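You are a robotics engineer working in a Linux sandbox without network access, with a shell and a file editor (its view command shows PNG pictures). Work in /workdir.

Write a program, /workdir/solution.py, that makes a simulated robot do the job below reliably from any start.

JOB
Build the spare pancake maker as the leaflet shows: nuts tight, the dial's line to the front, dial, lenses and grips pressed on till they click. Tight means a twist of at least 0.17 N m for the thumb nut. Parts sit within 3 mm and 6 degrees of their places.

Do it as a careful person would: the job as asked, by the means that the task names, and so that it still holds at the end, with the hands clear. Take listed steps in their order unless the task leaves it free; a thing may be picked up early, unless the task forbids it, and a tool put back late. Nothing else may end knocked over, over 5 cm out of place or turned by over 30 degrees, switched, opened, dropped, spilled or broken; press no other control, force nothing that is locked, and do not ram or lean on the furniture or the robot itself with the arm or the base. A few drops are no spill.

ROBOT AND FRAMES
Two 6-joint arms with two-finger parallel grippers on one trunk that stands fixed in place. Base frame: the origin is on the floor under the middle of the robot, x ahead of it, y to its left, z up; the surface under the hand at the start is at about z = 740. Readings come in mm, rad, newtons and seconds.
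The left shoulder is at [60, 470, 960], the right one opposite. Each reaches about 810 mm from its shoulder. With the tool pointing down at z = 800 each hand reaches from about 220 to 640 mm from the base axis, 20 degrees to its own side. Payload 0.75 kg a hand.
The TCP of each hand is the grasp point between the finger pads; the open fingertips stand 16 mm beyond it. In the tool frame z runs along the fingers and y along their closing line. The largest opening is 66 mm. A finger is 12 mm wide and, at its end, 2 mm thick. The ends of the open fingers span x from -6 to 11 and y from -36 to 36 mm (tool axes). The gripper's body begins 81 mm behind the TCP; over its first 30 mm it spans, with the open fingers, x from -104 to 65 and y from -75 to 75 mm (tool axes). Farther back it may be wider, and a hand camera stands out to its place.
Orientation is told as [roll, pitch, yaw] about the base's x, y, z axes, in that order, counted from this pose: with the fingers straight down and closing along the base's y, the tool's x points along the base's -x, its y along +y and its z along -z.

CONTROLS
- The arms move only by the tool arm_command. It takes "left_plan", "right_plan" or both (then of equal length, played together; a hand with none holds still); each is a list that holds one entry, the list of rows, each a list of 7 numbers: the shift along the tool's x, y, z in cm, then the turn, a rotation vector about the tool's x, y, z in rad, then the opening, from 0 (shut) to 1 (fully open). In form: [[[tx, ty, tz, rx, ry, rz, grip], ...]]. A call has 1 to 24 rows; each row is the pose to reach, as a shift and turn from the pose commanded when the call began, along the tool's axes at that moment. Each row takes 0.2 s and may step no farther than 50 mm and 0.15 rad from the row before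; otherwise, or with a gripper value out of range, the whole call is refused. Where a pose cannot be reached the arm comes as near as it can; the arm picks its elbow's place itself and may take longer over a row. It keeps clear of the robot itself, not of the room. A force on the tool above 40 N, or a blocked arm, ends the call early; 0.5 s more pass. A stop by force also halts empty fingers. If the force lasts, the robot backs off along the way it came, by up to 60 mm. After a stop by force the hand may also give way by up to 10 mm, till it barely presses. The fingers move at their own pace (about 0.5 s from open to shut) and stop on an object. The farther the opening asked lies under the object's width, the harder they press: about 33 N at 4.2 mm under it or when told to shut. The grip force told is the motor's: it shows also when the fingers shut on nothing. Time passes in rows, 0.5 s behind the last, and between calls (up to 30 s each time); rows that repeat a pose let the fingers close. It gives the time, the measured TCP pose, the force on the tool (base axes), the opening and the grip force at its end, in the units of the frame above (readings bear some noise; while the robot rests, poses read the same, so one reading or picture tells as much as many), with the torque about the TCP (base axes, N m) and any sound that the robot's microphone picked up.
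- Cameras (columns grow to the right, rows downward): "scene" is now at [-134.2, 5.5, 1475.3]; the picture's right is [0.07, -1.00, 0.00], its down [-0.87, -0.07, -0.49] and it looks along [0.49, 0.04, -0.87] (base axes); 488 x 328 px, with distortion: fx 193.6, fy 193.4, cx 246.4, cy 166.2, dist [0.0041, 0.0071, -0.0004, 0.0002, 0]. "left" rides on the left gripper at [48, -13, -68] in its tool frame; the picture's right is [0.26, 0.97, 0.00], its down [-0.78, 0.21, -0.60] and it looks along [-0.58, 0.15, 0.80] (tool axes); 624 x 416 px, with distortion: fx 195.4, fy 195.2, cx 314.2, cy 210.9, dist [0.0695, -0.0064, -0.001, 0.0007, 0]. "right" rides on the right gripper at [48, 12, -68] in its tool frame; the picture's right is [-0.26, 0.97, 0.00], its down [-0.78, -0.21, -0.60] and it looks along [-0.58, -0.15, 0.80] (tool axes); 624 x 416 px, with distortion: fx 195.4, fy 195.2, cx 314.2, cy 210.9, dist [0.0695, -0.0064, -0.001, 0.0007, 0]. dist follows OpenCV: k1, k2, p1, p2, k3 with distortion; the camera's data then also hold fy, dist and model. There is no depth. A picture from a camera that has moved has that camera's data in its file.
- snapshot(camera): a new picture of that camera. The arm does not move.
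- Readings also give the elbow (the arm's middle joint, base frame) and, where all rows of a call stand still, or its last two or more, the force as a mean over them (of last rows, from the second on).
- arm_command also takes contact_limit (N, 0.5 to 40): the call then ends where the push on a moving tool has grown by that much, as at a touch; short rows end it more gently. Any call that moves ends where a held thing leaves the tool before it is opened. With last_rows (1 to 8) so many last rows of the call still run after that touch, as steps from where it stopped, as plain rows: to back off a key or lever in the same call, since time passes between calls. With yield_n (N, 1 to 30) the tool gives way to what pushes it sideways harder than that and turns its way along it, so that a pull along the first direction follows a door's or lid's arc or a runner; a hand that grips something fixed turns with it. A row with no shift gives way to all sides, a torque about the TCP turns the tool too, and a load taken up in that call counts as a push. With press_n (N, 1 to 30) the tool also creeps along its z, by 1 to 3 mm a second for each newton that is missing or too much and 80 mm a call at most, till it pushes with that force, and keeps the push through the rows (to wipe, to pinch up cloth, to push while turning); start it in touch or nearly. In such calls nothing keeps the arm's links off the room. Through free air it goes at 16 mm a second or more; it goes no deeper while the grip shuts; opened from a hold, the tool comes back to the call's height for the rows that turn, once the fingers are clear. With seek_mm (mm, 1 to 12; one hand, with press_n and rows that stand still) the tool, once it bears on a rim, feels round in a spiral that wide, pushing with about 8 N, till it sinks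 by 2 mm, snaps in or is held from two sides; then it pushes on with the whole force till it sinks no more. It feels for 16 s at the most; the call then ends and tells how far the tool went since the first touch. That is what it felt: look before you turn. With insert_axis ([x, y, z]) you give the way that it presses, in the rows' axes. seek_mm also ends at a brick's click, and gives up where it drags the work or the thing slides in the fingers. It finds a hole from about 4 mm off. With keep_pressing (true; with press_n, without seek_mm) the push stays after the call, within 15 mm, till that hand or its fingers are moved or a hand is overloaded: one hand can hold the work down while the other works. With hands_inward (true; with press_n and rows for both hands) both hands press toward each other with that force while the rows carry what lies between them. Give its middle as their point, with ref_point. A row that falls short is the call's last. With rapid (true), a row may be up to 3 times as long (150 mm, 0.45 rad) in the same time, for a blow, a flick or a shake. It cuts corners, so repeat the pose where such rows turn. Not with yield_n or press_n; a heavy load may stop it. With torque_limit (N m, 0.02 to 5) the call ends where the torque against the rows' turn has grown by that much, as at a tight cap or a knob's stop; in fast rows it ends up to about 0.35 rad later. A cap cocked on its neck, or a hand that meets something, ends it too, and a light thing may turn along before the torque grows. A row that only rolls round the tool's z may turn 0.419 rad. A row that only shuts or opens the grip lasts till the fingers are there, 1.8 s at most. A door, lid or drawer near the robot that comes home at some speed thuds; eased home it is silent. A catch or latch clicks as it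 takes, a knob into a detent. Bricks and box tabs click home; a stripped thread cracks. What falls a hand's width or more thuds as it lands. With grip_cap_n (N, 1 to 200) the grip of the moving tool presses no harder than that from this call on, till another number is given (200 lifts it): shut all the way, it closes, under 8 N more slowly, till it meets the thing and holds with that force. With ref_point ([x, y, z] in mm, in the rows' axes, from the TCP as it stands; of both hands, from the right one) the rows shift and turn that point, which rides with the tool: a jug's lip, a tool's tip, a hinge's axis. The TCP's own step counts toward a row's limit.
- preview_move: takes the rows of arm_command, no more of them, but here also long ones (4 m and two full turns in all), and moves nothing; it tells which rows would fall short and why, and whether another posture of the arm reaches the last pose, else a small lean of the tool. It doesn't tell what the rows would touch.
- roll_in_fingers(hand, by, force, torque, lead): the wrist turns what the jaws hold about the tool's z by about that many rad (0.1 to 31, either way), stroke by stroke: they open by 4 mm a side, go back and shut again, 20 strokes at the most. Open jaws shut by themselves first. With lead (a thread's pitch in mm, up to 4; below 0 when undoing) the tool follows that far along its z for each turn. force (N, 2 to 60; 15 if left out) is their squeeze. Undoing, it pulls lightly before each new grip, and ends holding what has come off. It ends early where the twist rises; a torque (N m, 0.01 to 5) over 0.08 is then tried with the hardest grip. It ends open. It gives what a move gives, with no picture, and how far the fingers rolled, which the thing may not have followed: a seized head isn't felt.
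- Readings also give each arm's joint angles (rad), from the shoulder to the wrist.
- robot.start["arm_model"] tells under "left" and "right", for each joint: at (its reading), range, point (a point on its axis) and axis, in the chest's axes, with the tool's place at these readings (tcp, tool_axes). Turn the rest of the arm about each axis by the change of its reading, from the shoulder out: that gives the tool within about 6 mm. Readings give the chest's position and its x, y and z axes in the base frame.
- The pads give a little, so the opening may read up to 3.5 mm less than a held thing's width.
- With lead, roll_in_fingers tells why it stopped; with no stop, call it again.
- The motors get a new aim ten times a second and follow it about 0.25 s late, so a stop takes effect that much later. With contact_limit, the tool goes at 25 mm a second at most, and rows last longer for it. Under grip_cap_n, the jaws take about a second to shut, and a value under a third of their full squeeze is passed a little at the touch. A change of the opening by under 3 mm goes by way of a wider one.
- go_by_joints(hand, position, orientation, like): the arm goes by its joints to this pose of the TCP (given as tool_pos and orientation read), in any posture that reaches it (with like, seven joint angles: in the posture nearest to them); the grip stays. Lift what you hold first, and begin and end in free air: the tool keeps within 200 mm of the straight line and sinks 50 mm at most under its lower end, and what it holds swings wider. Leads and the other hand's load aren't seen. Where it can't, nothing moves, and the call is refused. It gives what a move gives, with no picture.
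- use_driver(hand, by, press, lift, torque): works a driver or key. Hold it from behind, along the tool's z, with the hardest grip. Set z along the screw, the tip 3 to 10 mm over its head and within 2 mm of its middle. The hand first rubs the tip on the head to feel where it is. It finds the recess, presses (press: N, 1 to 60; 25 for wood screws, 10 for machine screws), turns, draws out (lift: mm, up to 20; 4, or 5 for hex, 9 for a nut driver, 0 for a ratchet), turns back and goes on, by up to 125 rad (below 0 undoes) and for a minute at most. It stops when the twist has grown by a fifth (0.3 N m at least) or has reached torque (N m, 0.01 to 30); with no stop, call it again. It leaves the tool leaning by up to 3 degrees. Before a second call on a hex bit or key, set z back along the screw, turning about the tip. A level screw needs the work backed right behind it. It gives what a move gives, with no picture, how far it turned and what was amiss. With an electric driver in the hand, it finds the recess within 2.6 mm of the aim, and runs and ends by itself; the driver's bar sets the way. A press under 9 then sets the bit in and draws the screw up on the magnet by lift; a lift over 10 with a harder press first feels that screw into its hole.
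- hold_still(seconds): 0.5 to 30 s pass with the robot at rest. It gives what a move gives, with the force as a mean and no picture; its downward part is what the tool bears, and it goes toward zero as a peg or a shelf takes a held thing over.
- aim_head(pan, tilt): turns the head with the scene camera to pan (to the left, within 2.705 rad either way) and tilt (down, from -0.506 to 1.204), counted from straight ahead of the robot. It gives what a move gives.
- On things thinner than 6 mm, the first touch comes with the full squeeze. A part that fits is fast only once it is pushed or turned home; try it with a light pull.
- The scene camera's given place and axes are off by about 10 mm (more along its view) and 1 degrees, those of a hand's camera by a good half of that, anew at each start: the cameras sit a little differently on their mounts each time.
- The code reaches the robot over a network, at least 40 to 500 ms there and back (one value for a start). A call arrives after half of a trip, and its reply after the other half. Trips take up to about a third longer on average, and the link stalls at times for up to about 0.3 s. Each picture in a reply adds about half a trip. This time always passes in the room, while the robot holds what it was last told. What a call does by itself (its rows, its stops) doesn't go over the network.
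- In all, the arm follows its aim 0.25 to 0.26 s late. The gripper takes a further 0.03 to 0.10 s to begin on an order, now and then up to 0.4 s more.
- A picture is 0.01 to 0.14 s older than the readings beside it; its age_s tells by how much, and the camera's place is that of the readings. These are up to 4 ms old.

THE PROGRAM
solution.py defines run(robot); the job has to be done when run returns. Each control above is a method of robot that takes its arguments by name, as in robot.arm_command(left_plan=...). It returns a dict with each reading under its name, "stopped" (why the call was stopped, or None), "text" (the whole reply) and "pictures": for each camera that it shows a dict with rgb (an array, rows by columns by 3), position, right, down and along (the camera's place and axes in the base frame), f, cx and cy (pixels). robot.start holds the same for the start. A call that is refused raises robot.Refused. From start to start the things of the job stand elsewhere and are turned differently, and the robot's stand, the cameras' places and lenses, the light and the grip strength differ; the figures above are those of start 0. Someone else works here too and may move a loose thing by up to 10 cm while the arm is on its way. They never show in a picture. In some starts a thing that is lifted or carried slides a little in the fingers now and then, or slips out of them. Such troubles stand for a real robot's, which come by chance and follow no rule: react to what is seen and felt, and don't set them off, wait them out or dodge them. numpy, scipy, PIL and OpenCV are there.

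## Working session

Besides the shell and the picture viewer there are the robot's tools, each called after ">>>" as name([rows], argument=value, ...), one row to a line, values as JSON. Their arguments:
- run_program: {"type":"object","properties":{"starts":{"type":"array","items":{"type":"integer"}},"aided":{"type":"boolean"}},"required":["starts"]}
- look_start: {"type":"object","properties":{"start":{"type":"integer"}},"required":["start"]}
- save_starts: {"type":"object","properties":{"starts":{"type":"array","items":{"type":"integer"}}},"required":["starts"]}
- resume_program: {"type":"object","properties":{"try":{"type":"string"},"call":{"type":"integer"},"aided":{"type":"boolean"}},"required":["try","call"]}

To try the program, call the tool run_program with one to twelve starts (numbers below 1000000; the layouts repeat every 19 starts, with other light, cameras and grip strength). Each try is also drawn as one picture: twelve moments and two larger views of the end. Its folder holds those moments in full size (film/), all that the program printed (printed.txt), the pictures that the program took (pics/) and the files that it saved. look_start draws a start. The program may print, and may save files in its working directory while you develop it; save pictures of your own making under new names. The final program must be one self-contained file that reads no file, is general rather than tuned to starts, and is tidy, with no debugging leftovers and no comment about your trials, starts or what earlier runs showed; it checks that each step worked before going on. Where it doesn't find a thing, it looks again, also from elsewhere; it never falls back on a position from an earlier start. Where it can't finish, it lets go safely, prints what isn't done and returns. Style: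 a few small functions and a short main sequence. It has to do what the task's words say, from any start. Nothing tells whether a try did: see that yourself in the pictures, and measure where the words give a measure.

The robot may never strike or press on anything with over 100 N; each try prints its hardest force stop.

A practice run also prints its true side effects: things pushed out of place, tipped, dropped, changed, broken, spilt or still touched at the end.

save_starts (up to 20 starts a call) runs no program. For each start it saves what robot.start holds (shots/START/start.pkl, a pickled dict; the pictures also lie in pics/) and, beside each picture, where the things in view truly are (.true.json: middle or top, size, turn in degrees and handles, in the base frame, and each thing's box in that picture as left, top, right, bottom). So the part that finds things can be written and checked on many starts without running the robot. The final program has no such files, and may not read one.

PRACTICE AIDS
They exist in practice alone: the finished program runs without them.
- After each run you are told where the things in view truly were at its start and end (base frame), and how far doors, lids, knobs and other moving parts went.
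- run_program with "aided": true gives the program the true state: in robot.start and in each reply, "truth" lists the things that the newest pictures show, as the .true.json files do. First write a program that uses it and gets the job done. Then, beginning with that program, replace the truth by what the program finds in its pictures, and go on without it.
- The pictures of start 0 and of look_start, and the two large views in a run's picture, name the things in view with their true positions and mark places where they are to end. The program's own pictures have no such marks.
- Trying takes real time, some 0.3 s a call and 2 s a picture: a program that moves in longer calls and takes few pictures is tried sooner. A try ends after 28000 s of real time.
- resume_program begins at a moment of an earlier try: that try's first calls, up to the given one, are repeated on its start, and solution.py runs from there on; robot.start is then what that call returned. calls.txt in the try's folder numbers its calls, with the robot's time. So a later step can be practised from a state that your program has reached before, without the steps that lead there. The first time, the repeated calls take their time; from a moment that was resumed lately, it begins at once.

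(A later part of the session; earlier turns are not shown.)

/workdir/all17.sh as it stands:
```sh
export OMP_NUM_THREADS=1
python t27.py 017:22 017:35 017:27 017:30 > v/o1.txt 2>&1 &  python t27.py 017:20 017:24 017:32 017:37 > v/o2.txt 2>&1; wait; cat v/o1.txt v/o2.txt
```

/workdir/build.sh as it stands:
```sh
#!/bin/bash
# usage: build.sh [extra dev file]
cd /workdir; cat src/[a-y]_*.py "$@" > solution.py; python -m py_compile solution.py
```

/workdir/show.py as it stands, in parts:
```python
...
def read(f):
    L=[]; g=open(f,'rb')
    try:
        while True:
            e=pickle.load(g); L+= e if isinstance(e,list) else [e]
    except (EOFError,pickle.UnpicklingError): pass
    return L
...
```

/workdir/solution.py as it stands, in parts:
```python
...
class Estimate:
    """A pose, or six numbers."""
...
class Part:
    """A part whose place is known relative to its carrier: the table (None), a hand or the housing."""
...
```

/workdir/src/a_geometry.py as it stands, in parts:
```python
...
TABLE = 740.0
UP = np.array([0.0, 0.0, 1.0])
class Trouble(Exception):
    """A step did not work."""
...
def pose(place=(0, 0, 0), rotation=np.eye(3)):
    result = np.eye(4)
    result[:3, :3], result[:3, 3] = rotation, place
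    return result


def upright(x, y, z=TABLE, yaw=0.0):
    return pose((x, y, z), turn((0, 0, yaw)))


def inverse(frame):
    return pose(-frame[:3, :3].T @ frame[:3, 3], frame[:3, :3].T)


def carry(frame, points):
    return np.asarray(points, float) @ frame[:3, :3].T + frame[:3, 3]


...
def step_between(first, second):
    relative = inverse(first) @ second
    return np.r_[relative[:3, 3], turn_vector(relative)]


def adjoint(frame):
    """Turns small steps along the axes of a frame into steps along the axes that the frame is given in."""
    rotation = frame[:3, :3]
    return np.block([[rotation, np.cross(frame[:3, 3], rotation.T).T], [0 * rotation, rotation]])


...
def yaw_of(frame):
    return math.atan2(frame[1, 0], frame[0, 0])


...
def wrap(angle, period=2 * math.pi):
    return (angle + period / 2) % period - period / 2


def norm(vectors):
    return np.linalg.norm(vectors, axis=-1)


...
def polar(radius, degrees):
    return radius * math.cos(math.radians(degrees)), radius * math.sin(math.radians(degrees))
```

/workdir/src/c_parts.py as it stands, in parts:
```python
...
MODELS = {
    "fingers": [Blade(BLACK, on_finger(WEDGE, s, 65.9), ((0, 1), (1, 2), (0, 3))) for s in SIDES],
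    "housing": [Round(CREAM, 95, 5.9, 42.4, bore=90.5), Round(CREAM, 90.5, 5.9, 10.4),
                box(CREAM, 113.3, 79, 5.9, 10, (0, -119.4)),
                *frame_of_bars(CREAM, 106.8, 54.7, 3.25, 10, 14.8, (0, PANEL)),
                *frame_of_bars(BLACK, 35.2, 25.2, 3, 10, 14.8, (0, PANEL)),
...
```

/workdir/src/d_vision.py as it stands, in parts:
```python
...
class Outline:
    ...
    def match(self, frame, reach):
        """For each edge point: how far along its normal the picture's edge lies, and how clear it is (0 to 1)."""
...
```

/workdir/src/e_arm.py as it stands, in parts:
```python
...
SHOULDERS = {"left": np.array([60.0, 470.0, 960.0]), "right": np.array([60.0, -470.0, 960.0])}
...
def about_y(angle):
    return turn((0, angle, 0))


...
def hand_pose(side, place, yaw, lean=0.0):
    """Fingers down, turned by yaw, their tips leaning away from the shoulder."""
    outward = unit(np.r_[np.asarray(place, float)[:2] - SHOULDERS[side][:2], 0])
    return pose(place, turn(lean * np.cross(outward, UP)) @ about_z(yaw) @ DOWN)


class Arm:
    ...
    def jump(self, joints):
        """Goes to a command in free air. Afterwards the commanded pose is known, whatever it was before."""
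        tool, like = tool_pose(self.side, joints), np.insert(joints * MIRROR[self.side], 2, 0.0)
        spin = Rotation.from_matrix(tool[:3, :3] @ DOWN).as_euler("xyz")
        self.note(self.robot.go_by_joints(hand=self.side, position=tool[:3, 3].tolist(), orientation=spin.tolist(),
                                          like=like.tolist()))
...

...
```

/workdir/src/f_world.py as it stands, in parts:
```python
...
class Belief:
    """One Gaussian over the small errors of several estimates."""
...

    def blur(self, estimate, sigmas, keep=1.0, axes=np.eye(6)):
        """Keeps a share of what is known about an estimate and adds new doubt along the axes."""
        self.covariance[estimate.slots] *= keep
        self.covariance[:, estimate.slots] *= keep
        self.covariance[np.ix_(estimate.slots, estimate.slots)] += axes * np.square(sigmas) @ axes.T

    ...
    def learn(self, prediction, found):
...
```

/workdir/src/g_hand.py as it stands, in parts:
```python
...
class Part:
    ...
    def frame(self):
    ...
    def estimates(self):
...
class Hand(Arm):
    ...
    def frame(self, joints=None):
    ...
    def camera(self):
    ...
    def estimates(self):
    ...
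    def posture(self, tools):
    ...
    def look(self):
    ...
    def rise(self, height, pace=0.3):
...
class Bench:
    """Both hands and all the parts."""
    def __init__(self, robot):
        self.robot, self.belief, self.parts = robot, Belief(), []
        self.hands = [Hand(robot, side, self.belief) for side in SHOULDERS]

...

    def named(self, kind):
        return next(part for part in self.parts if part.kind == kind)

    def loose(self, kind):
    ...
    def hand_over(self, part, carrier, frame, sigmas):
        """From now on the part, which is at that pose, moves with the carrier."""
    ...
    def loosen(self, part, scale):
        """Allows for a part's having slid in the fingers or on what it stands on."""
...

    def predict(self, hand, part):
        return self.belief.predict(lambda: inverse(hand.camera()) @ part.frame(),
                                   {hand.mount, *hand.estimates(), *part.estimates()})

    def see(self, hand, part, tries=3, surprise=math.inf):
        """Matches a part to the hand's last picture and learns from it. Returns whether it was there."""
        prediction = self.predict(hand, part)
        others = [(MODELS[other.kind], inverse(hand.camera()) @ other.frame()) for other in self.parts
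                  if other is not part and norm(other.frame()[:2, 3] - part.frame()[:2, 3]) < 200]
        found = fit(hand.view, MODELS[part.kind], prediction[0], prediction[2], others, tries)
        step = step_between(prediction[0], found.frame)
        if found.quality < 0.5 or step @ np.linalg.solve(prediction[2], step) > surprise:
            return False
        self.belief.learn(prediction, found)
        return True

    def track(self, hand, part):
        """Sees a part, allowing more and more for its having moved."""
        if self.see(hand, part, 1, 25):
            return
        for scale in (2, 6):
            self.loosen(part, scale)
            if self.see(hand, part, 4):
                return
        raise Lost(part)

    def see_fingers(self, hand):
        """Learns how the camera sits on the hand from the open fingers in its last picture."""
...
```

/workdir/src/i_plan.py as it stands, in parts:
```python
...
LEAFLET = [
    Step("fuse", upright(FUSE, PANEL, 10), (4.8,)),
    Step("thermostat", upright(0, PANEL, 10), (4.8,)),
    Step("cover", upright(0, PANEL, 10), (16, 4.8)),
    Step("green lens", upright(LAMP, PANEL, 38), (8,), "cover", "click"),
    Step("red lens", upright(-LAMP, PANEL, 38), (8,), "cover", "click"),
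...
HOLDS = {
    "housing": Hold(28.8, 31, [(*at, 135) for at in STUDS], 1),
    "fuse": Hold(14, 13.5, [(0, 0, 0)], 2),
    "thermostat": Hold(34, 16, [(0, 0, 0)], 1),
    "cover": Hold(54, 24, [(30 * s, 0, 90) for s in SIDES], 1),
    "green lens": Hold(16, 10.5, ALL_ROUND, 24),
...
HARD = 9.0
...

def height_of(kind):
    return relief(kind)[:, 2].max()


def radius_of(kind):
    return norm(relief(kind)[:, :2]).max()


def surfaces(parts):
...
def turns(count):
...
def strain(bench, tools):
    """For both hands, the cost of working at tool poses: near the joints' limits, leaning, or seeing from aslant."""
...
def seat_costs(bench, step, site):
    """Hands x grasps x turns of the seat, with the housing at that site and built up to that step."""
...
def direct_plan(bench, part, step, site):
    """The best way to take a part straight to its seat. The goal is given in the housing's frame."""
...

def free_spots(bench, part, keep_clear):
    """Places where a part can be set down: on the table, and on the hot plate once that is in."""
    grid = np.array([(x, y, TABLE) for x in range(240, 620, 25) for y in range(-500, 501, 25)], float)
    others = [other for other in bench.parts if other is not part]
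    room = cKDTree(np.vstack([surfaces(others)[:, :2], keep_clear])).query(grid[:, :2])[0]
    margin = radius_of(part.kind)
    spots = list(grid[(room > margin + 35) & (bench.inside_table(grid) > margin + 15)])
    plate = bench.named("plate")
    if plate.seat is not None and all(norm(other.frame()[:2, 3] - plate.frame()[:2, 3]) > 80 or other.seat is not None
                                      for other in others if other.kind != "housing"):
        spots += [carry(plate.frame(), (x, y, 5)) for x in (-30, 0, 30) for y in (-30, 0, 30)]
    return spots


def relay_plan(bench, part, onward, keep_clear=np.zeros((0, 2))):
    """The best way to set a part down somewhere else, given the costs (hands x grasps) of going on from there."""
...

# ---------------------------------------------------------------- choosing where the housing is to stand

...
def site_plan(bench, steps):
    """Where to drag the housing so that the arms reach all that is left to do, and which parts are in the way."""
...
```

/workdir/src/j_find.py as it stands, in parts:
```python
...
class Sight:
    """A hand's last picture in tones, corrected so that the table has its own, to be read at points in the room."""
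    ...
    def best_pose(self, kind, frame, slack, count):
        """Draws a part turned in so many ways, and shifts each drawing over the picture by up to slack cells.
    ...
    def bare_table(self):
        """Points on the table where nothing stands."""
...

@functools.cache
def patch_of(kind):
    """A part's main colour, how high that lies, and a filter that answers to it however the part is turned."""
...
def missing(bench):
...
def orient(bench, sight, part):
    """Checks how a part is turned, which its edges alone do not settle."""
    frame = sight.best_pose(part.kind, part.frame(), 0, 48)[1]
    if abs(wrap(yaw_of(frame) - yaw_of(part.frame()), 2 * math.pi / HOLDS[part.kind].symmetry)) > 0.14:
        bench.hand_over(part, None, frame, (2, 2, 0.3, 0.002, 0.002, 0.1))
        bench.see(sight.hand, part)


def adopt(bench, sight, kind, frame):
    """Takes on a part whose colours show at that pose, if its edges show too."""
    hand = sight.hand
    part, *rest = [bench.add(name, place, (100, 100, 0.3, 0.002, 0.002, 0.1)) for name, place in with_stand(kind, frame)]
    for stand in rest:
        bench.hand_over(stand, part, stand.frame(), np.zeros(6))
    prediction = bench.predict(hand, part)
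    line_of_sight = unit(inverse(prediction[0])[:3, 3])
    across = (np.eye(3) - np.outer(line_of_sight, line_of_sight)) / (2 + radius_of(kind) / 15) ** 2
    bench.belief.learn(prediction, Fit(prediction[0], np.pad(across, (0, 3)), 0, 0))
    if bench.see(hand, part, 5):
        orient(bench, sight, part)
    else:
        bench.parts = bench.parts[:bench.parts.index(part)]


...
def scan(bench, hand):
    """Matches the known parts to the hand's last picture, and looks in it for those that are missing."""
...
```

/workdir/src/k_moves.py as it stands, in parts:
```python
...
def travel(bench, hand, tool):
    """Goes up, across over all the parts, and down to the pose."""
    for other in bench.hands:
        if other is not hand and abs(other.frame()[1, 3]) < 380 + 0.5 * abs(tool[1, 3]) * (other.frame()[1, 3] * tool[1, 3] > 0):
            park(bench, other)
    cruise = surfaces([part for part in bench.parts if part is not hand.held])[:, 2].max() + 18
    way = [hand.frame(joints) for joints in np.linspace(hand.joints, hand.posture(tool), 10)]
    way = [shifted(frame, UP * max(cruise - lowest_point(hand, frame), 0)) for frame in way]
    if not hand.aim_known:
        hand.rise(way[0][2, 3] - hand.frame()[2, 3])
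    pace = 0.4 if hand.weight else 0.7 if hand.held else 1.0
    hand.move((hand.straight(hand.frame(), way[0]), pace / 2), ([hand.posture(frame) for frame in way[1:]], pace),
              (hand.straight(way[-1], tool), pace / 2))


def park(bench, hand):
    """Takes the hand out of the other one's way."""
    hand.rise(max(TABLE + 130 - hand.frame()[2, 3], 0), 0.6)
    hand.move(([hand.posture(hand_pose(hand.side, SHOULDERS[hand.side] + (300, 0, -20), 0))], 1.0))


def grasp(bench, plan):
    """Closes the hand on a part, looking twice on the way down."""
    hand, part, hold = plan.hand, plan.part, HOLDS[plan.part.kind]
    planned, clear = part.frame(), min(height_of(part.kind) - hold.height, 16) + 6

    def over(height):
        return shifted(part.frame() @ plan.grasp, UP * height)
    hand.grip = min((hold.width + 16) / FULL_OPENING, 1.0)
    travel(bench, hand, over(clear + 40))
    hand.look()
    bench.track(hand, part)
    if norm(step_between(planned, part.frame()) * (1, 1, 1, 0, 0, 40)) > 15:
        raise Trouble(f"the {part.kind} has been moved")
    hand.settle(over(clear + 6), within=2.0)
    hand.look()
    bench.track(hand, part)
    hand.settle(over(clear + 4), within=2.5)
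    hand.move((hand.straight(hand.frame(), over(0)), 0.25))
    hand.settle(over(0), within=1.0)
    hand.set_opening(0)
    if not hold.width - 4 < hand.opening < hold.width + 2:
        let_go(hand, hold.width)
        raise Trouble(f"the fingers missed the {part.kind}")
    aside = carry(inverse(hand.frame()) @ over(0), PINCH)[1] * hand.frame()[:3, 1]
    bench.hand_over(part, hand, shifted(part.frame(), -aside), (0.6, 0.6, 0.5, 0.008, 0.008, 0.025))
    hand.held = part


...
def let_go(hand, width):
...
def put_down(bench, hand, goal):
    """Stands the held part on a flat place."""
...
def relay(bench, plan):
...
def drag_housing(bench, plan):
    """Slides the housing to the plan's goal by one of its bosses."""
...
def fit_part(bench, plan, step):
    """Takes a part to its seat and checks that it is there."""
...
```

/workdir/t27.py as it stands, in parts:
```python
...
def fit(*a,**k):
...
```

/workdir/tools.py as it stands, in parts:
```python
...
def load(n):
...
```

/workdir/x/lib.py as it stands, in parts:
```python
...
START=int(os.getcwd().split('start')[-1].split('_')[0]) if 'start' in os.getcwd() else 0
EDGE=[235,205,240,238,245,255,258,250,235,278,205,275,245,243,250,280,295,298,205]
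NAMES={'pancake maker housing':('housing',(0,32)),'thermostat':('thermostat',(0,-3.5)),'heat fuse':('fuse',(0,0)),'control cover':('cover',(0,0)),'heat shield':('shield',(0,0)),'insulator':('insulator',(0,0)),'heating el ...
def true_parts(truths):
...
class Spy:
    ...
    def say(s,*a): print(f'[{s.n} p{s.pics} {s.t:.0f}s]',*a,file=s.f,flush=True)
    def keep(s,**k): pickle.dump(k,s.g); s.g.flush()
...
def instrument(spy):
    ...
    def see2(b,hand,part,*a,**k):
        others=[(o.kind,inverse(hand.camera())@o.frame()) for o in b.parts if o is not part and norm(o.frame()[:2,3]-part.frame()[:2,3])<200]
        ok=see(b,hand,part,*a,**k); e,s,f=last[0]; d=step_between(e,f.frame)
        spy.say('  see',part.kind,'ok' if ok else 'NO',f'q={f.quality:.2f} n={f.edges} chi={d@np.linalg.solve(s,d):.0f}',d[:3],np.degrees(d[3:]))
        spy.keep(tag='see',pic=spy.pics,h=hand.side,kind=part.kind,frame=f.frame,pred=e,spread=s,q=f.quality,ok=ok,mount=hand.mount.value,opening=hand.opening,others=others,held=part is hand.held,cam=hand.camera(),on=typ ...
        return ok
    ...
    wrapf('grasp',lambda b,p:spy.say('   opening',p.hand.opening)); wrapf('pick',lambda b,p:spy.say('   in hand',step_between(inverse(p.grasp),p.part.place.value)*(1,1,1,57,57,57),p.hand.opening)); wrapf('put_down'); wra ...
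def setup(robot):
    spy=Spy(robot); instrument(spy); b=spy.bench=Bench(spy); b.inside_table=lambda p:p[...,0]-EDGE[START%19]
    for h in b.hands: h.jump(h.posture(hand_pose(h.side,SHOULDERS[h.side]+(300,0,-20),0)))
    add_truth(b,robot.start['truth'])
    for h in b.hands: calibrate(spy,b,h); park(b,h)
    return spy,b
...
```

```bash
cd /workdir; export OMP_NUM_THREADS=1
python - <<'E'
p='src/f_world.py'; s=open(p).read()
a=s.index('    def blur'); b=s.index('    def predict')
s=s[:a]+'''    def forget(self, estimate):
        kept = np.delete(np.arange(len(self.covariance)), estimate.slots)
        self.covariance = self.covariance[np.ix_(kept, kept)]
        self.estimates.remove(estimate)
        for number, other in enumerate(self.estimates):
            other.slots = np.arange(6) + 6 * number

    def scale(self, estimate, matrix):
        """Maps the error of an estimate by a matrix."""
        self.covariance[estimate.slots] = matrix @ self.covariance[estimate.slots]
        self.covariance[:, estimate.slots] = self.covariance[:, estimate.slots] @ matrix.T

    def blur(self, estimate, sigmas, keep=1.0, axes=np.eye(6)):
        """Keeps a share of what is known about an estimate and adds new doubt along the axes."""
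        self.scale(estimate, keep * np.eye(6))
        self.covariance[np.ix_(estimate.slots, estimate.slots)] += axes * np.square(sigmas) @ axes.T

'''+s[b:]
open(p,'w').write(s)
p='src/g_hand.py'; s=open(p).read()
a=s.index('    def see(self'); b=s.index('    def track')
s=s[:a]+'''    def match(self, hand, part, tries=3):
        prediction = self.predict(hand, part)
        others = [(MODELS[other.kind], inverse(hand.camera()) @ other.frame()) for other in self.parts
                  if other is not part and norm(other.frame()[:2, 3] - part.frame()[:2, 3]) < 200]
        return prediction, fit(hand.view, MODELS[part.kind], prediction[0], prediction[2], others, tries)

    def see(self, hand, part, tries=3, surprise=math.inf):
        """Matches a part to the hand's last picture and learns from it. Returns whether it was there."""
        prediction, found = self.match(hand, part, tries)
        step = step_between(prediction[0], found.frame)
        if found.quality < 0.5 or step @ np.linalg.solve(prediction[2], step) > surprise:
            return False
        self.belief.learn(prediction, found)
        return True

'''+s[b:]
s=s.replace('''    def named(self, kind):''','''    def forget(self, part):
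        for other in [other for other in self.parts if other.carrier is part]:
            self.forget(other)
        self.parts.remove(part)
        self.belief.forget(part.place)

    def spin(self, part, angle):
        """Takes a part to be turned by that angle from how it was thought to be."""
        part.place.value = part.place.value @ upright(0, 0, 0, angle)
        self.belief.scale(part.place, adjoint(upright(0, 0, 0, -angle)))
        self.belief.blur(part.place, (0.5, 0.5, 0, 0, 0, 0.1))

    def inside_table(self, points):
        return -(points[..., :2] @ self.table_edges[:, :2].T + self.table_edges[:, 2]).max(-1)

    def named(self, kind):''')
s=s.replace("self.robot, self.belief, self.parts = robot, Belief(), []","self.robot, self.belief, self.parts, self.table_edges = robot, Belief(), [], None")
open(p,'w').write(s)
p='src/j_find.py'; s=open(p).read()
a=s.index('    frame = sight.best_pose(part.kind'); b=s.index('def adopt')
s=s[:a]+'''    angle = yaw_of(sight.best_pose(part.kind, part.frame(), 0, 48)[1]) - yaw_of(part.frame())
    if abs(wrap(angle, 2 * math.pi / HOLDS[part.kind].symmetry)) > 0.14:
        before = bench.match(sight.hand, part)[1].quality
        bench.spin(part, angle)
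        if bench.match(sight.hand, part)[1].quality < before:
            bench.spin(part, -angle)
        bench.see(sight.hand, part)


'''+s[b:]
s=s.replace("bench.parts = bench.parts[:bench.parts.index(part)]","bench.forget(part)")
open(p,'w').write(s)
p='src/k_moves.py'; s=open(p).read()
s=s.replace('''    bench.track(hand, part)
    if norm(step_between(planned''','''    bench.track(hand, part)
    if not part.carrier and part.kind != "housing":
        orient(bench, Sight(hand), part)
    if norm(step_between(planned''')
s=s.replace('''    aside = carry(''','''    for stand in bench.loose("rest"):
        bench.hand_over(stand, None, stand.frame(), (1, 1, 1, 0, 0, 0))
    aside = carry(''')
open(p,'w').write(s)
E
cat > src/m_main.py <<'E'


# ---------------------------------------------------------------- the job

LOOKOUTS = [(375, 90, 1140, -0.26, 0.2), (490, 330, 1050, -0.26, 0.17), (330, 150, 1010, -0.26, 0.1),
            (330, 380, 1000, -0.1, 0.1), (450, 270, 960, -1.9, 0), (430, 250, 960, 1.3, 0)]
MORE_LOOKOUTS = [(450, 100, 980, -0.26, 0.2), (560, 400, 980, 0.3, 0.2), (400, 80, 940, -1.5, 0), (420, 480, 960, 1.3, 0),
                 (540, 250, 950, -1.3, 0), (280, 60, 930, -0.3, 0), (400, 300, 930, -2.7, 0)]


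def look_round(bench, hand, lookouts):
    """Scans the table from each lookout, which is (x, y, z, yaw, lean) for the left hand, and yields what it saw."""
    side = np.sign(SHOULDERS[hand.side][1])
    for x, y, z, yaw, lean in lookouts:
        hand.grip = 1.0
        travel(bench, hand, hand_pose(hand.side, (x, side * y, z), side * yaw) @ pose(rotation=about_y(-lean)))
        hand.look()
        bench.see_fingers(hand)
        yield scan(bench, hand)


def survey(bench):
    """Finds the parts and the table's outline, and learns how wrong the arms' readings are."""
    for hand in bench.hands:
        hand.jump(hand.posture(parking(hand)))
    bare = np.vstack([sight.bare_table() for hand in bench.hands for sight in look_round(bench, hand, LOOKOUTS)])
    bench.table_edges = ConvexHull(bare[:, :2]).equations
    for part in bench.parts:
        bench.loosen(part, 1.5 * (part.carrier is None))


def search(bench, near):
    """Looks for the missing parts, first with the hand that is nearer to a place."""
    hands = sorted(bench.hands, key=lambda hand: norm(SHOULDERS[hand.side] - near))
    for lookouts, hand in itertools.product((LOOKOUTS, MORE_LOOKOUTS), hands):
        if not missing(bench) or any(not missing(bench) for _ in look_round(bench, hand, lookouts)):
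            return
    raise Trouble("not found: " + ", ".join(missing(bench)))


def move_housing(bench, steps, plan, blockers, discs):
    """Clears the way and drags the housing to where the arms reach all that is left to do."""
    way = np.vstack([disc[:2] + [polar(disc[2] * share, degrees) for degrees in range(0, 360, 15) for share in (0.4, 1)]
                     for disc in discs])
    for part in blockers:
        step = [step for step in steps if step.kind == part.kind][bench.loose(part.kind).index(part)]
        relay(bench, relay_plan(bench, part, seat_costs(bench, step, plan.goal).min(2), way))
    drag_housing(bench, plan)


def advance(bench, steps):
    """Does what the first of the steps needs next. Returns whether that step is done."""
    step, site = steps[0], bench.named("housing").frame()
    onward, move = seat_costs(bench, step, site).min(2), site_plan(bench, steps)
    if onward.min() > seat_costs(bench, step, move[0].goal).min() + 1.2:
        move_housing(bench, steps, *move)
        return False
    plan = min((direct_plan(bench, part, step, site) for part in bench.loose(step.kind)), key=lambda p: p.cost)
    if plan.cost > HARD:
        relay(bench, min((relay_plan(bench, part, onward) for part in bench.loose(step.kind)), key=lambda p: p.cost))
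        return False
    fit_part(bench, plan, step)
    return True


def recover(bench, trouble):
    """Frees the hands and finds what was lost."""
    lost = [trouble.part] if isinstance(trouble, Lost) else []
    for hand in bench.hands:
        part = hand.held
        if part and (part.kind == "housing" or hand.opening < HOLDS[part.kind].width - 5):
            bench.hand_over(part, None, part.frame(), (5, 5, 1, 0.01, 0.01, 0.1))
            let_go(hand, HOLDS[part.kind].width)
            lost.append(part)
        elif part:
            hand.rise(40)
            put_down(bench, hand, spot_for_held(bench, hand))
            lost = []
    for part in set(lost):
        near = part.frame()[:3, 3]
        if part.kind == "housing":
            bench.loosen(part, 15)
        else:
            bench.forget(part)
        search(bench, near)


def run(robot):
    bench, steps, setbacks = Bench(robot), list(LEAFLET), 0
    survey(bench)
    while steps and setbacks < 12:
        try:
            search(bench, UP)
            if advance(bench, steps):
                steps, setbacks = steps[1:], 0
            setbacks += 1
        except Trouble as trouble:
            print(trouble)
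            setbacks += 3
            recover(bench, trouble)
    for hand in bench.hands:
        park(bench, hand)
    print("Not done: " + ", ".join(step.kind for step in steps) if steps else "The pancake maker is built.")
E
python - <<'E'
p='/workdir/src/k_moves.py'; s=open(p).read()
s=s.replace('''def park(bench, hand):''','''def parking(hand):
    return hand_pose(hand.side, SHOULDERS[hand.side] + (300, 0, -20), 0)


def park(bench, hand):''').replace("hand.move(([hand.posture(hand_pose(hand.side, SHOULDERS[hand.side] + (300, 0, -20), 0))], 1.0))","hand.move(([hand.posture(parking(hand))], 1.0))")
s=s.replace("cruise = surfaces([part for part in bench.parts if part is not hand.held])[:, 2].max() + 18","cruise = max([part.frame()[2, 3] + height_of(part.kind) for part in bench.parts if part is not hand.held] + [TABLE]) + 18")
open(p,'w').write(s)
p='/workdir/src/i_plan.py'; s=open(p).read()
s=s.replace('''# ---------------------------------------------------------------- choosing where the housing''','''def spot_for_held(bench, hand):
    """The best place to set down what a hand holds."""
    part = hand.held
    goals = np.array([pose(spot) @ turned for spot in free_spots(bench, part) for turned in turns(8)])
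    costs = strain(bench, goals @ inverse(part.place.value))[bench.hands.index(hand)]
    return goals[np.argmin(costs + norm(goals[:, :2, 3] - part.frame()[:2, 3]) / 300)]


# ---------------------------------------------------------------- choosing where the housing''').replace("def free_spots(bench, part, keep_clear):","def free_spots(bench, part, keep_clear=np.zeros((0, 2))):")
s=s.replace("def height_of(kind):","@functools.cache\ndef height_of(kind):").replace("def radius_of(kind):","@functools.cache\ndef radius_of(kind):")
open(p,'w').write(s)
E
bash all17.sh | grep -E 'missing|TURN|Error|File'
```

```text
  missing {} bad [('grip', array([-12., -94.,  -0.]), 3)] err [ 0.99 -5.82 -0.02] [ 3.66 20.76  0.33] fq 0.87 15s
  missing {} bad [] err [  8.51 -10.01  -0.01] [4.39 1.98 0.24] fq 0.78 16s
  missing {} bad [] err [ -5.47 -11.1   -0.09] [0.79 0.52 0.41] fq 0.83 16s
  missing {} bad [] err [1.12 0.74 0.  ] [1.23 0.49 0.36] fq 0.79 14s
  missing {} bad [] err [ 0.05 -3.83 -0.04] [0.56 0.55 0.42] fq 0.86 16s
  missing {} bad [('dial', array([-4., -1.,  0.]), -9)] err [-2.5   0.15  0.02] [0.67 1.01 0.25] fq 0.75 15s
  missing {} bad [] err [ 5.77 -0.74  0.02] [0.81 0.59 0.22] fq 0.86 15s
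  missing {} bad [] err [-9.22 -7.57 -0.04] [3.84 1.97 0.4 ] fq 0.86 15s
```

```bash
cd /workdir; export OMP_NUM_THREADS=1; head -3 runs/017_start22/calls.txt | cut -c1-200; tail -1 runs/017_start22/calls.txt | cut -c1-200
python - <<'E'
p='x/lib.py'; s=open(p).read()
s=s[:s.index('def setup(robot)')]
s=s.replace("EDGE=[235,205,240,238,245,255,258,250,235,278,205,275,245,243,250,280,295,298,205]\n","")
s=s.replace("spy.say('  see',part.kind,","if b.table_edges is not None or not ok: spy.say('  see',part.kind,")
s=s.replace("        if b.table_edges is not None or not ok: spy.say(","        if b.table_edges is not None: spy.say(")
s+='''    init=Bench.__init__
    def init2(b,robot): init(b,robot); spy.bench=b
    Bench.__init__=init2
    adv=advance
    def adv2(b,steps):
        save_state(spy,b); spy.say('#### CALL',spy.n,'step',LEAFLET.index(steps[0]),steps[0].kind); return adv(b,steps)
    G['advance']=adv2
    rec=recover
    def rec2(b,t):
        spy.say('!!!! TROUBLE',t,''.join(traceback.format_tb(t.__traceback__)[2:]).replace('\\n',' ').split('solution.py')[-1][:0],[f.name for f in traceback.extract_tb(t.__traceback__) if not f.name.endswith('2') and f.name!='g']); return rec(b,t)
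    G['recover']=rec2
    ado=adopt
    def ado2(b,s,k,F):
        n=len(b.parts); ado(b,s,k,F)
        if len(b.parts)>n: spy.say('found',k,b.parts[n].frame()[:3,3],round(math.degrees(yaw_of(b.parts[n].frame()))))
    G['adopt']=ado2
def save_state(spy,b):
    E=b.belief.estimates; ix=lambda e:[i for i,x in enumerate(E) if x is e][0]
    car=lambda c:None if c is None else ('h',b.hands.index(c)) if isinstance(c,Hand) else ('p',b.parts.index(c))
    H=[{k:(('E',ix(v)) if isinstance(v,Estimate) else v) for k,v in vars(h).items() if k not in('robot','belief','view','held')} for h in b.hands]
    P=[(p.kind,ix(p.place),car(p.carrier),{k:v for k,v in vars(p).items() if k not in('kind','place','carrier')}) for p in b.parts]
    pickle.dump(dict(cov=b.belief.covariance,E=[(e.value,e.slots) for e in E],H=H,P=P,edges=b.table_edges,n=spy.n,pics=spy.pics),open(f'ck{spy.n}.pkl','wb'))
def load_state(b,path):
    S=pickle.load(open(path,'rb')); b.belief.covariance=S['cov']; E=b.belief.estimates=[Estimate(*e) for e in S['E']]; b.table_edges=S['edges']
    for h,d in zip(b.hands,S['H']):
        for k,v in d.items(): setattr(h,k,E[v[1]] if isinstance(v,tuple) and v[0]=='E' else v)
    b.parts=[Part(k,E[i]) for k,i,c,d in S['P']]
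    for p,(k,i,c,d) in zip(b.parts,S['P']):
        p.carrier=None if c is None else b.hands[c[1]] if c[0]=='h' else b.parts[c[1]]; vars(p).update(d)
    return S
main=run
def run(robot):
    spy=Spy(robot); instrument(spy); G=globals(); spy.keep(tag='start',start=robot.start)
    if RESUME:
        if 'pictures' not in robot.start or 'left' not in robot.start['pictures'] or 'right' not in robot.start['pictures']:
            spy.start=read_first(RESUME[0])
        def sv(b): S=load_state(b,f'/workdir/runs/{RESUME[0]}/ck{RESUME[1]}.pkl'); spy.n,spy.pics=S['n'],S['pics']
        G['survey']=sv
    try: tweak(spy,G); main(spy)
    except Exception as e: spy.say(traceback.format_exc()); print('CRASH',repr(e)[:200])
    spy.say('END',f'wall {time.time()-spy.t0:.0f} cpu {time.process_time():.0f}')
def read_first(run): return pickle.load(open(f'/workdir/runs/{run}/log.pkl','rb'))['start']
RESUME=None
def tweak(spy,G): pass
'''
s=s.replace("""spy.say('!!!! TROUBLE',t,''.join(traceback.format_tb(t.__traceback__)[2:]).replace('\\n',' ').split('solution.py')[-1][:0],""","spy.say('!!!! TROUBLE',t,")
s=s.replace("G=globals(); spy.keep(tag='start',start=robot.start)","G=globals(); spy.keep(tag='start',start=read_first(RESUME[0]) if RESUME else robot.start)")
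open(p,'w').write(s)
p='src/m_main.py'; s=open(p).read()
s=s.replace('''    bench, steps, setbacks = Bench(robot), list(LEAFLET), 0
    survey(bench)
''','''    bench, setbacks = Bench(robot), 0
    survey(bench)
    steps = [step for step in LEAFLET if not any(part.seat is not None and np.allclose(part.seat, step.seat) and part.kind == step.kind for part in bench.parts)]
''')
open(p,'w').write(s)
E
cat > x/e6.py <<'E'
def tweak(spy,G):
    rec=G['recover']; n=[0]
    def rec3(b,t):
        n[0]+=1
        if n[0]>2: raise SystemError('too many troubles')
        rec(b,t)
    G['recover']=rec3
E
./build.sh x/lib.py x/e6.py; python -m pyflakes solution.py 2>/dev/null | head
```

```text
1 1.6 s go_by_joints
2 3.4 s go_by_joints
3 6.8 s arm_command
33 57.2 s snapshot
```

>>> run_program(starts=[0,2,7], aided=true)

```text
start 0: the program ran to its end; ended at 492 s after 314 calls; force stops 0; side effects: pm hood is still touched; picture: runs/018_start0/film.png
truly, at the start (base frame, mm): pancake maker housing middle [508.0, -20.0, 769.0], turned -80.0 degrees; thermostat middle [377.0, 190.0, 760.0], turned -145.0 degrees; heat fuse middle [557.0, 317.0, 748.0], turned -18.0 degrees; control cover middle [313.0, 360.0, 758.0], turned 109.0 degrees; heat shield middle [543.0, 201.0, 752.0], turned -102.0 degrees; insulator middle [464.0, -252.0, 753.0], turned 27.0 degrees; insulator middle [383.0, -213.0, 753.0], turned 105.0 degrees; insulator middle [309.0, -55.0, 753.0], turned 167.0 degrees; heating element middle [467.0, 440.0, 764.0], turned -107.0 degrees; hot plate middle [634.0, -365.0, 755.0], turned 96.0 degrees; heat dial middle [318.0, 266.0, 748.0], turned -73.0 degrees; red lens middle [422.0, 257.0, 748.0], turned -8.0 degrees;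 green lens middle [303.0, 167.0, 748.0], turned -110.0 degrees; thumb nut middle [322.0, 124.0, 747.0], turned 114.0 degrees; handle grip middle [404.0, -276.0, 757.0], turned -100.0 degrees; thumb nut middle [438.0, -196.0, 747.0], turned -64.0 degrees
truly, at the end (base frame, mm): pancake maker housing middle [370.0, -9.0, 769.0], turned -103.0 degrees; thermostat middle [282.0, 9.0, 771.0], turned -103.0 degrees; control cover middle [279.0, 8.0, 773.0], turned -103.0 degrees; heat shield middle [543.0, 201.0, 752.0], turned -102.0 degrees; insulator middle [464.0, -252.0, 753.0], turned 27.0 degrees; insulator middle [383.0, -213.0, 753.0], turned 105.0 degrees; insulator middle [286.0, -132.0, 753.0], turned 170.0 degrees; hot plate middle [634.0, -365.0, 755.0], turned 96.0 degrees; heat dial middle [318.0, 266.0, 748.0], turned -73.0 degrees; red lens middle [422.0, 257.0, 748.0], turned -8.0 degrees; green lens middle [303.0, 167.0, 748.0], turned -110.0 degrees; thumb nut middle [322.0, 124.0, 747.0], turned 114.0 degrees; handle grip middle [404.0, -276.0, 757.0], turned -100.0 degrees; thumb nut middle [438.0, -196.0, 747.0], turned -64.0 degrees; handle grip middle [280.0, -243.0, 757.0], turned -63.0 degrees
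the thermostat is not where it was
the cover does not go in
the cover does not go in
CRASH SystemError('too many troubles')

start 2: the program ran to its end; ended at 555 s after 291 calls; force stops 0; side effects: pm hood is still touched; picture: runs/018_start2/film.png
truly, at the start (base frame, mm): pancake maker housing middle [503.0, 19.0, 769.0], turned -98.0 degrees; thermostat middle [404.0, 236.0, 760.0], turned -22.0 degrees; heat fuse middle [400.0, 177.0, 748.0], turned 134.0 degrees; control cover middle [309.0, 294.0, 758.0], turned 56.0 degrees; heat shield middle [592.0, 241.0, 752.0], turned -83.0 degrees; insulator middle [354.0, -149.0, 753.0], turned 91.0 degrees; insulator middle [395.0, -252.0, 753.0], turned 145.0 degrees; insulator middle [409.0, -375.0, 753.0], turned 117.0 degrees; heating element middle [496.0, 428.0, 764.0], turned -64.0 degrees; hot plate middle [557.0, -281.0, 755.0], turned -92.0 degrees; heat dial middle [287.0, 205.0, 748.0], turned -91.0 degrees; red lens middle [334.0, 147.0, 748.0], turned -116.0 degrees; green lens middle [274.0, 105.0, 748.0], turned -97.0 degrees; thumb nut middle [314.0, -2.0, 747.0], turned -62.0 degrees; handle grip middle [422.0, -133.0, 757.0], turned -59.0 degrees; thumb nut middle [335.0, -96.0, 747.0], turned 179.0 degrees
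truly, at the end (base frame, mm): pancake maker housing middle [502.0, 21.0, 769.0], turned -99.0 degrees; thermostat middle [414.0, 36.0, 770.0], turned -99.0 degrees; control cover middle [410.0, 36.0, 771.0], turned -99.0 degrees; heat shield middle [592.0, 241.0, 752.0], turned -83.0 degrees; insulator middle [354.0, -149.0, 753.0], turned 91.0 degrees; insulator middle [395.0, -252.0, 753.0], turned 145.0 degrees; insulator middle [409.0, -375.0, 753.0], turned 117.0 degrees; hot plate middle [557.0, -281.0, 755.0], turned -92.0 degrees; heat dial middle [287.0, 205.0, 748.0], turned -91.0 degrees; green lens middle [274.0, 105.0, 748.0], turned -97.0 degrees; thumb nut middle [314.0, -2.0, 747.0], turned -62.0 degrees; handle grip middle [422.0, -133.0, 757.0], turned -59.0 degrees; thumb nut middle [335.0, -96.0, 747.0], turned 179.0 degrees; handle grip middle [286.0, -252.0, 757.0], turned -115.0 degrees; element rest middle [507.0, 433.0, 750.0], turned -64.0 degrees; leaflet middle [807.0, -22.0, 873.0], turned -90.0 degrees
the cover is not where it was
the cover does not go in
the cover does not go in
CRASH SystemError('too many troubles')

start 7: the program ran to its end; ended at 750 s after 375 calls; force stops 0; side effects: none; picture: runs/018_start7/film.png
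truly, at the start (base frame, mm): pancake maker housing middle [500.0, -20.0, 769.0], turned -94.0 degrees; thermostat middle [383.0, 242.0, 760.0], turned 162.0 degrees; heat fuse middle [366.0, 116.0, 748.0], turned -175.0 degrees; control cover middle [310.0, 353.0, 758.0], turned -93.0 degrees; heat shield middle [581.0, 225.0, 752.0], turned 64.0 degrees; insulator middle [321.0, -283.0, 753.0], turned 85.0 degrees; insulator middle [633.0, -172.0, 753.0], turned 162.0 degrees; insulator middle [378.0, -396.0, 753.0], turned 148.0 degrees; heating element middle [500.0, 413.0, 764.0], turned -93.0 degrees; hot plate middle [557.0, -320.0, 755.0], turned 5.0 degrees; heat dial middle [307.0, 206.0, 748.0], turned 135.0 degrees; red lens middle [272.0, 137.0, 748.0], turned 113.0 degrees; green lens middle [393.0, 175.0, 748.0], turned 4.0 degrees; thumb nut middle [331.0, 27.0, 747.0], turned -71.0 degrees; handle grip middle [272.0, -89.0, 757.0], turned -96.0 degrees; thumb nut middle [294.0, -38.0, 747.0], turned 64.0 degrees
truly, at the end (base frame, mm): pancake maker housing middle [394.0, -19.0, 769.0], turned -90.0 degrees; control cover middle [300.0, -19.0, 768.0], turned -90.0 degrees; heat shield middle [581.0, 224.0, 752.0], turned 64.0 degrees; insulator middle [321.0, -283.0, 753.0], turned 85.0 degrees; insulator middle [633.0, -172.0, 753.0], turned 162.0 degrees; insulator middle [378.0, -396.0, 753.0], turned 148.0 degrees; heating element middle [500.0, 413.0, 764.0], turned -93.0 degrees; hot plate middle [557.0, -320.0, 755.0], turned 5.0 degrees; heat dial middle [300.0, -19.0, 787.0], turned -89.0 degrees; red lens middle [300.0, 17.0, 786.0], turned 47.0 degrees; green lens middle [300.0, -55.0, 786.0], turned 147.0 degrees; thumb nut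 middle [345.0, 128.0, 747.0], turned -72.0 degrees; handle grip middle [272.0, -90.0, 757.0], turned -96.0 degrees; thumb nut middle [373.0, -172.0, 747.0], turned 65.0 degrees; handle grip middle [304.0, -154.0, 757.0], turned 107.0 degrees; element rest middle [512.0, 413.0, 750.0], turned -93.0 degrees
the housing is not where it was
the fingers missed the shield
the fingers missed the shield
CRASH SystemError('too many troubles')
```

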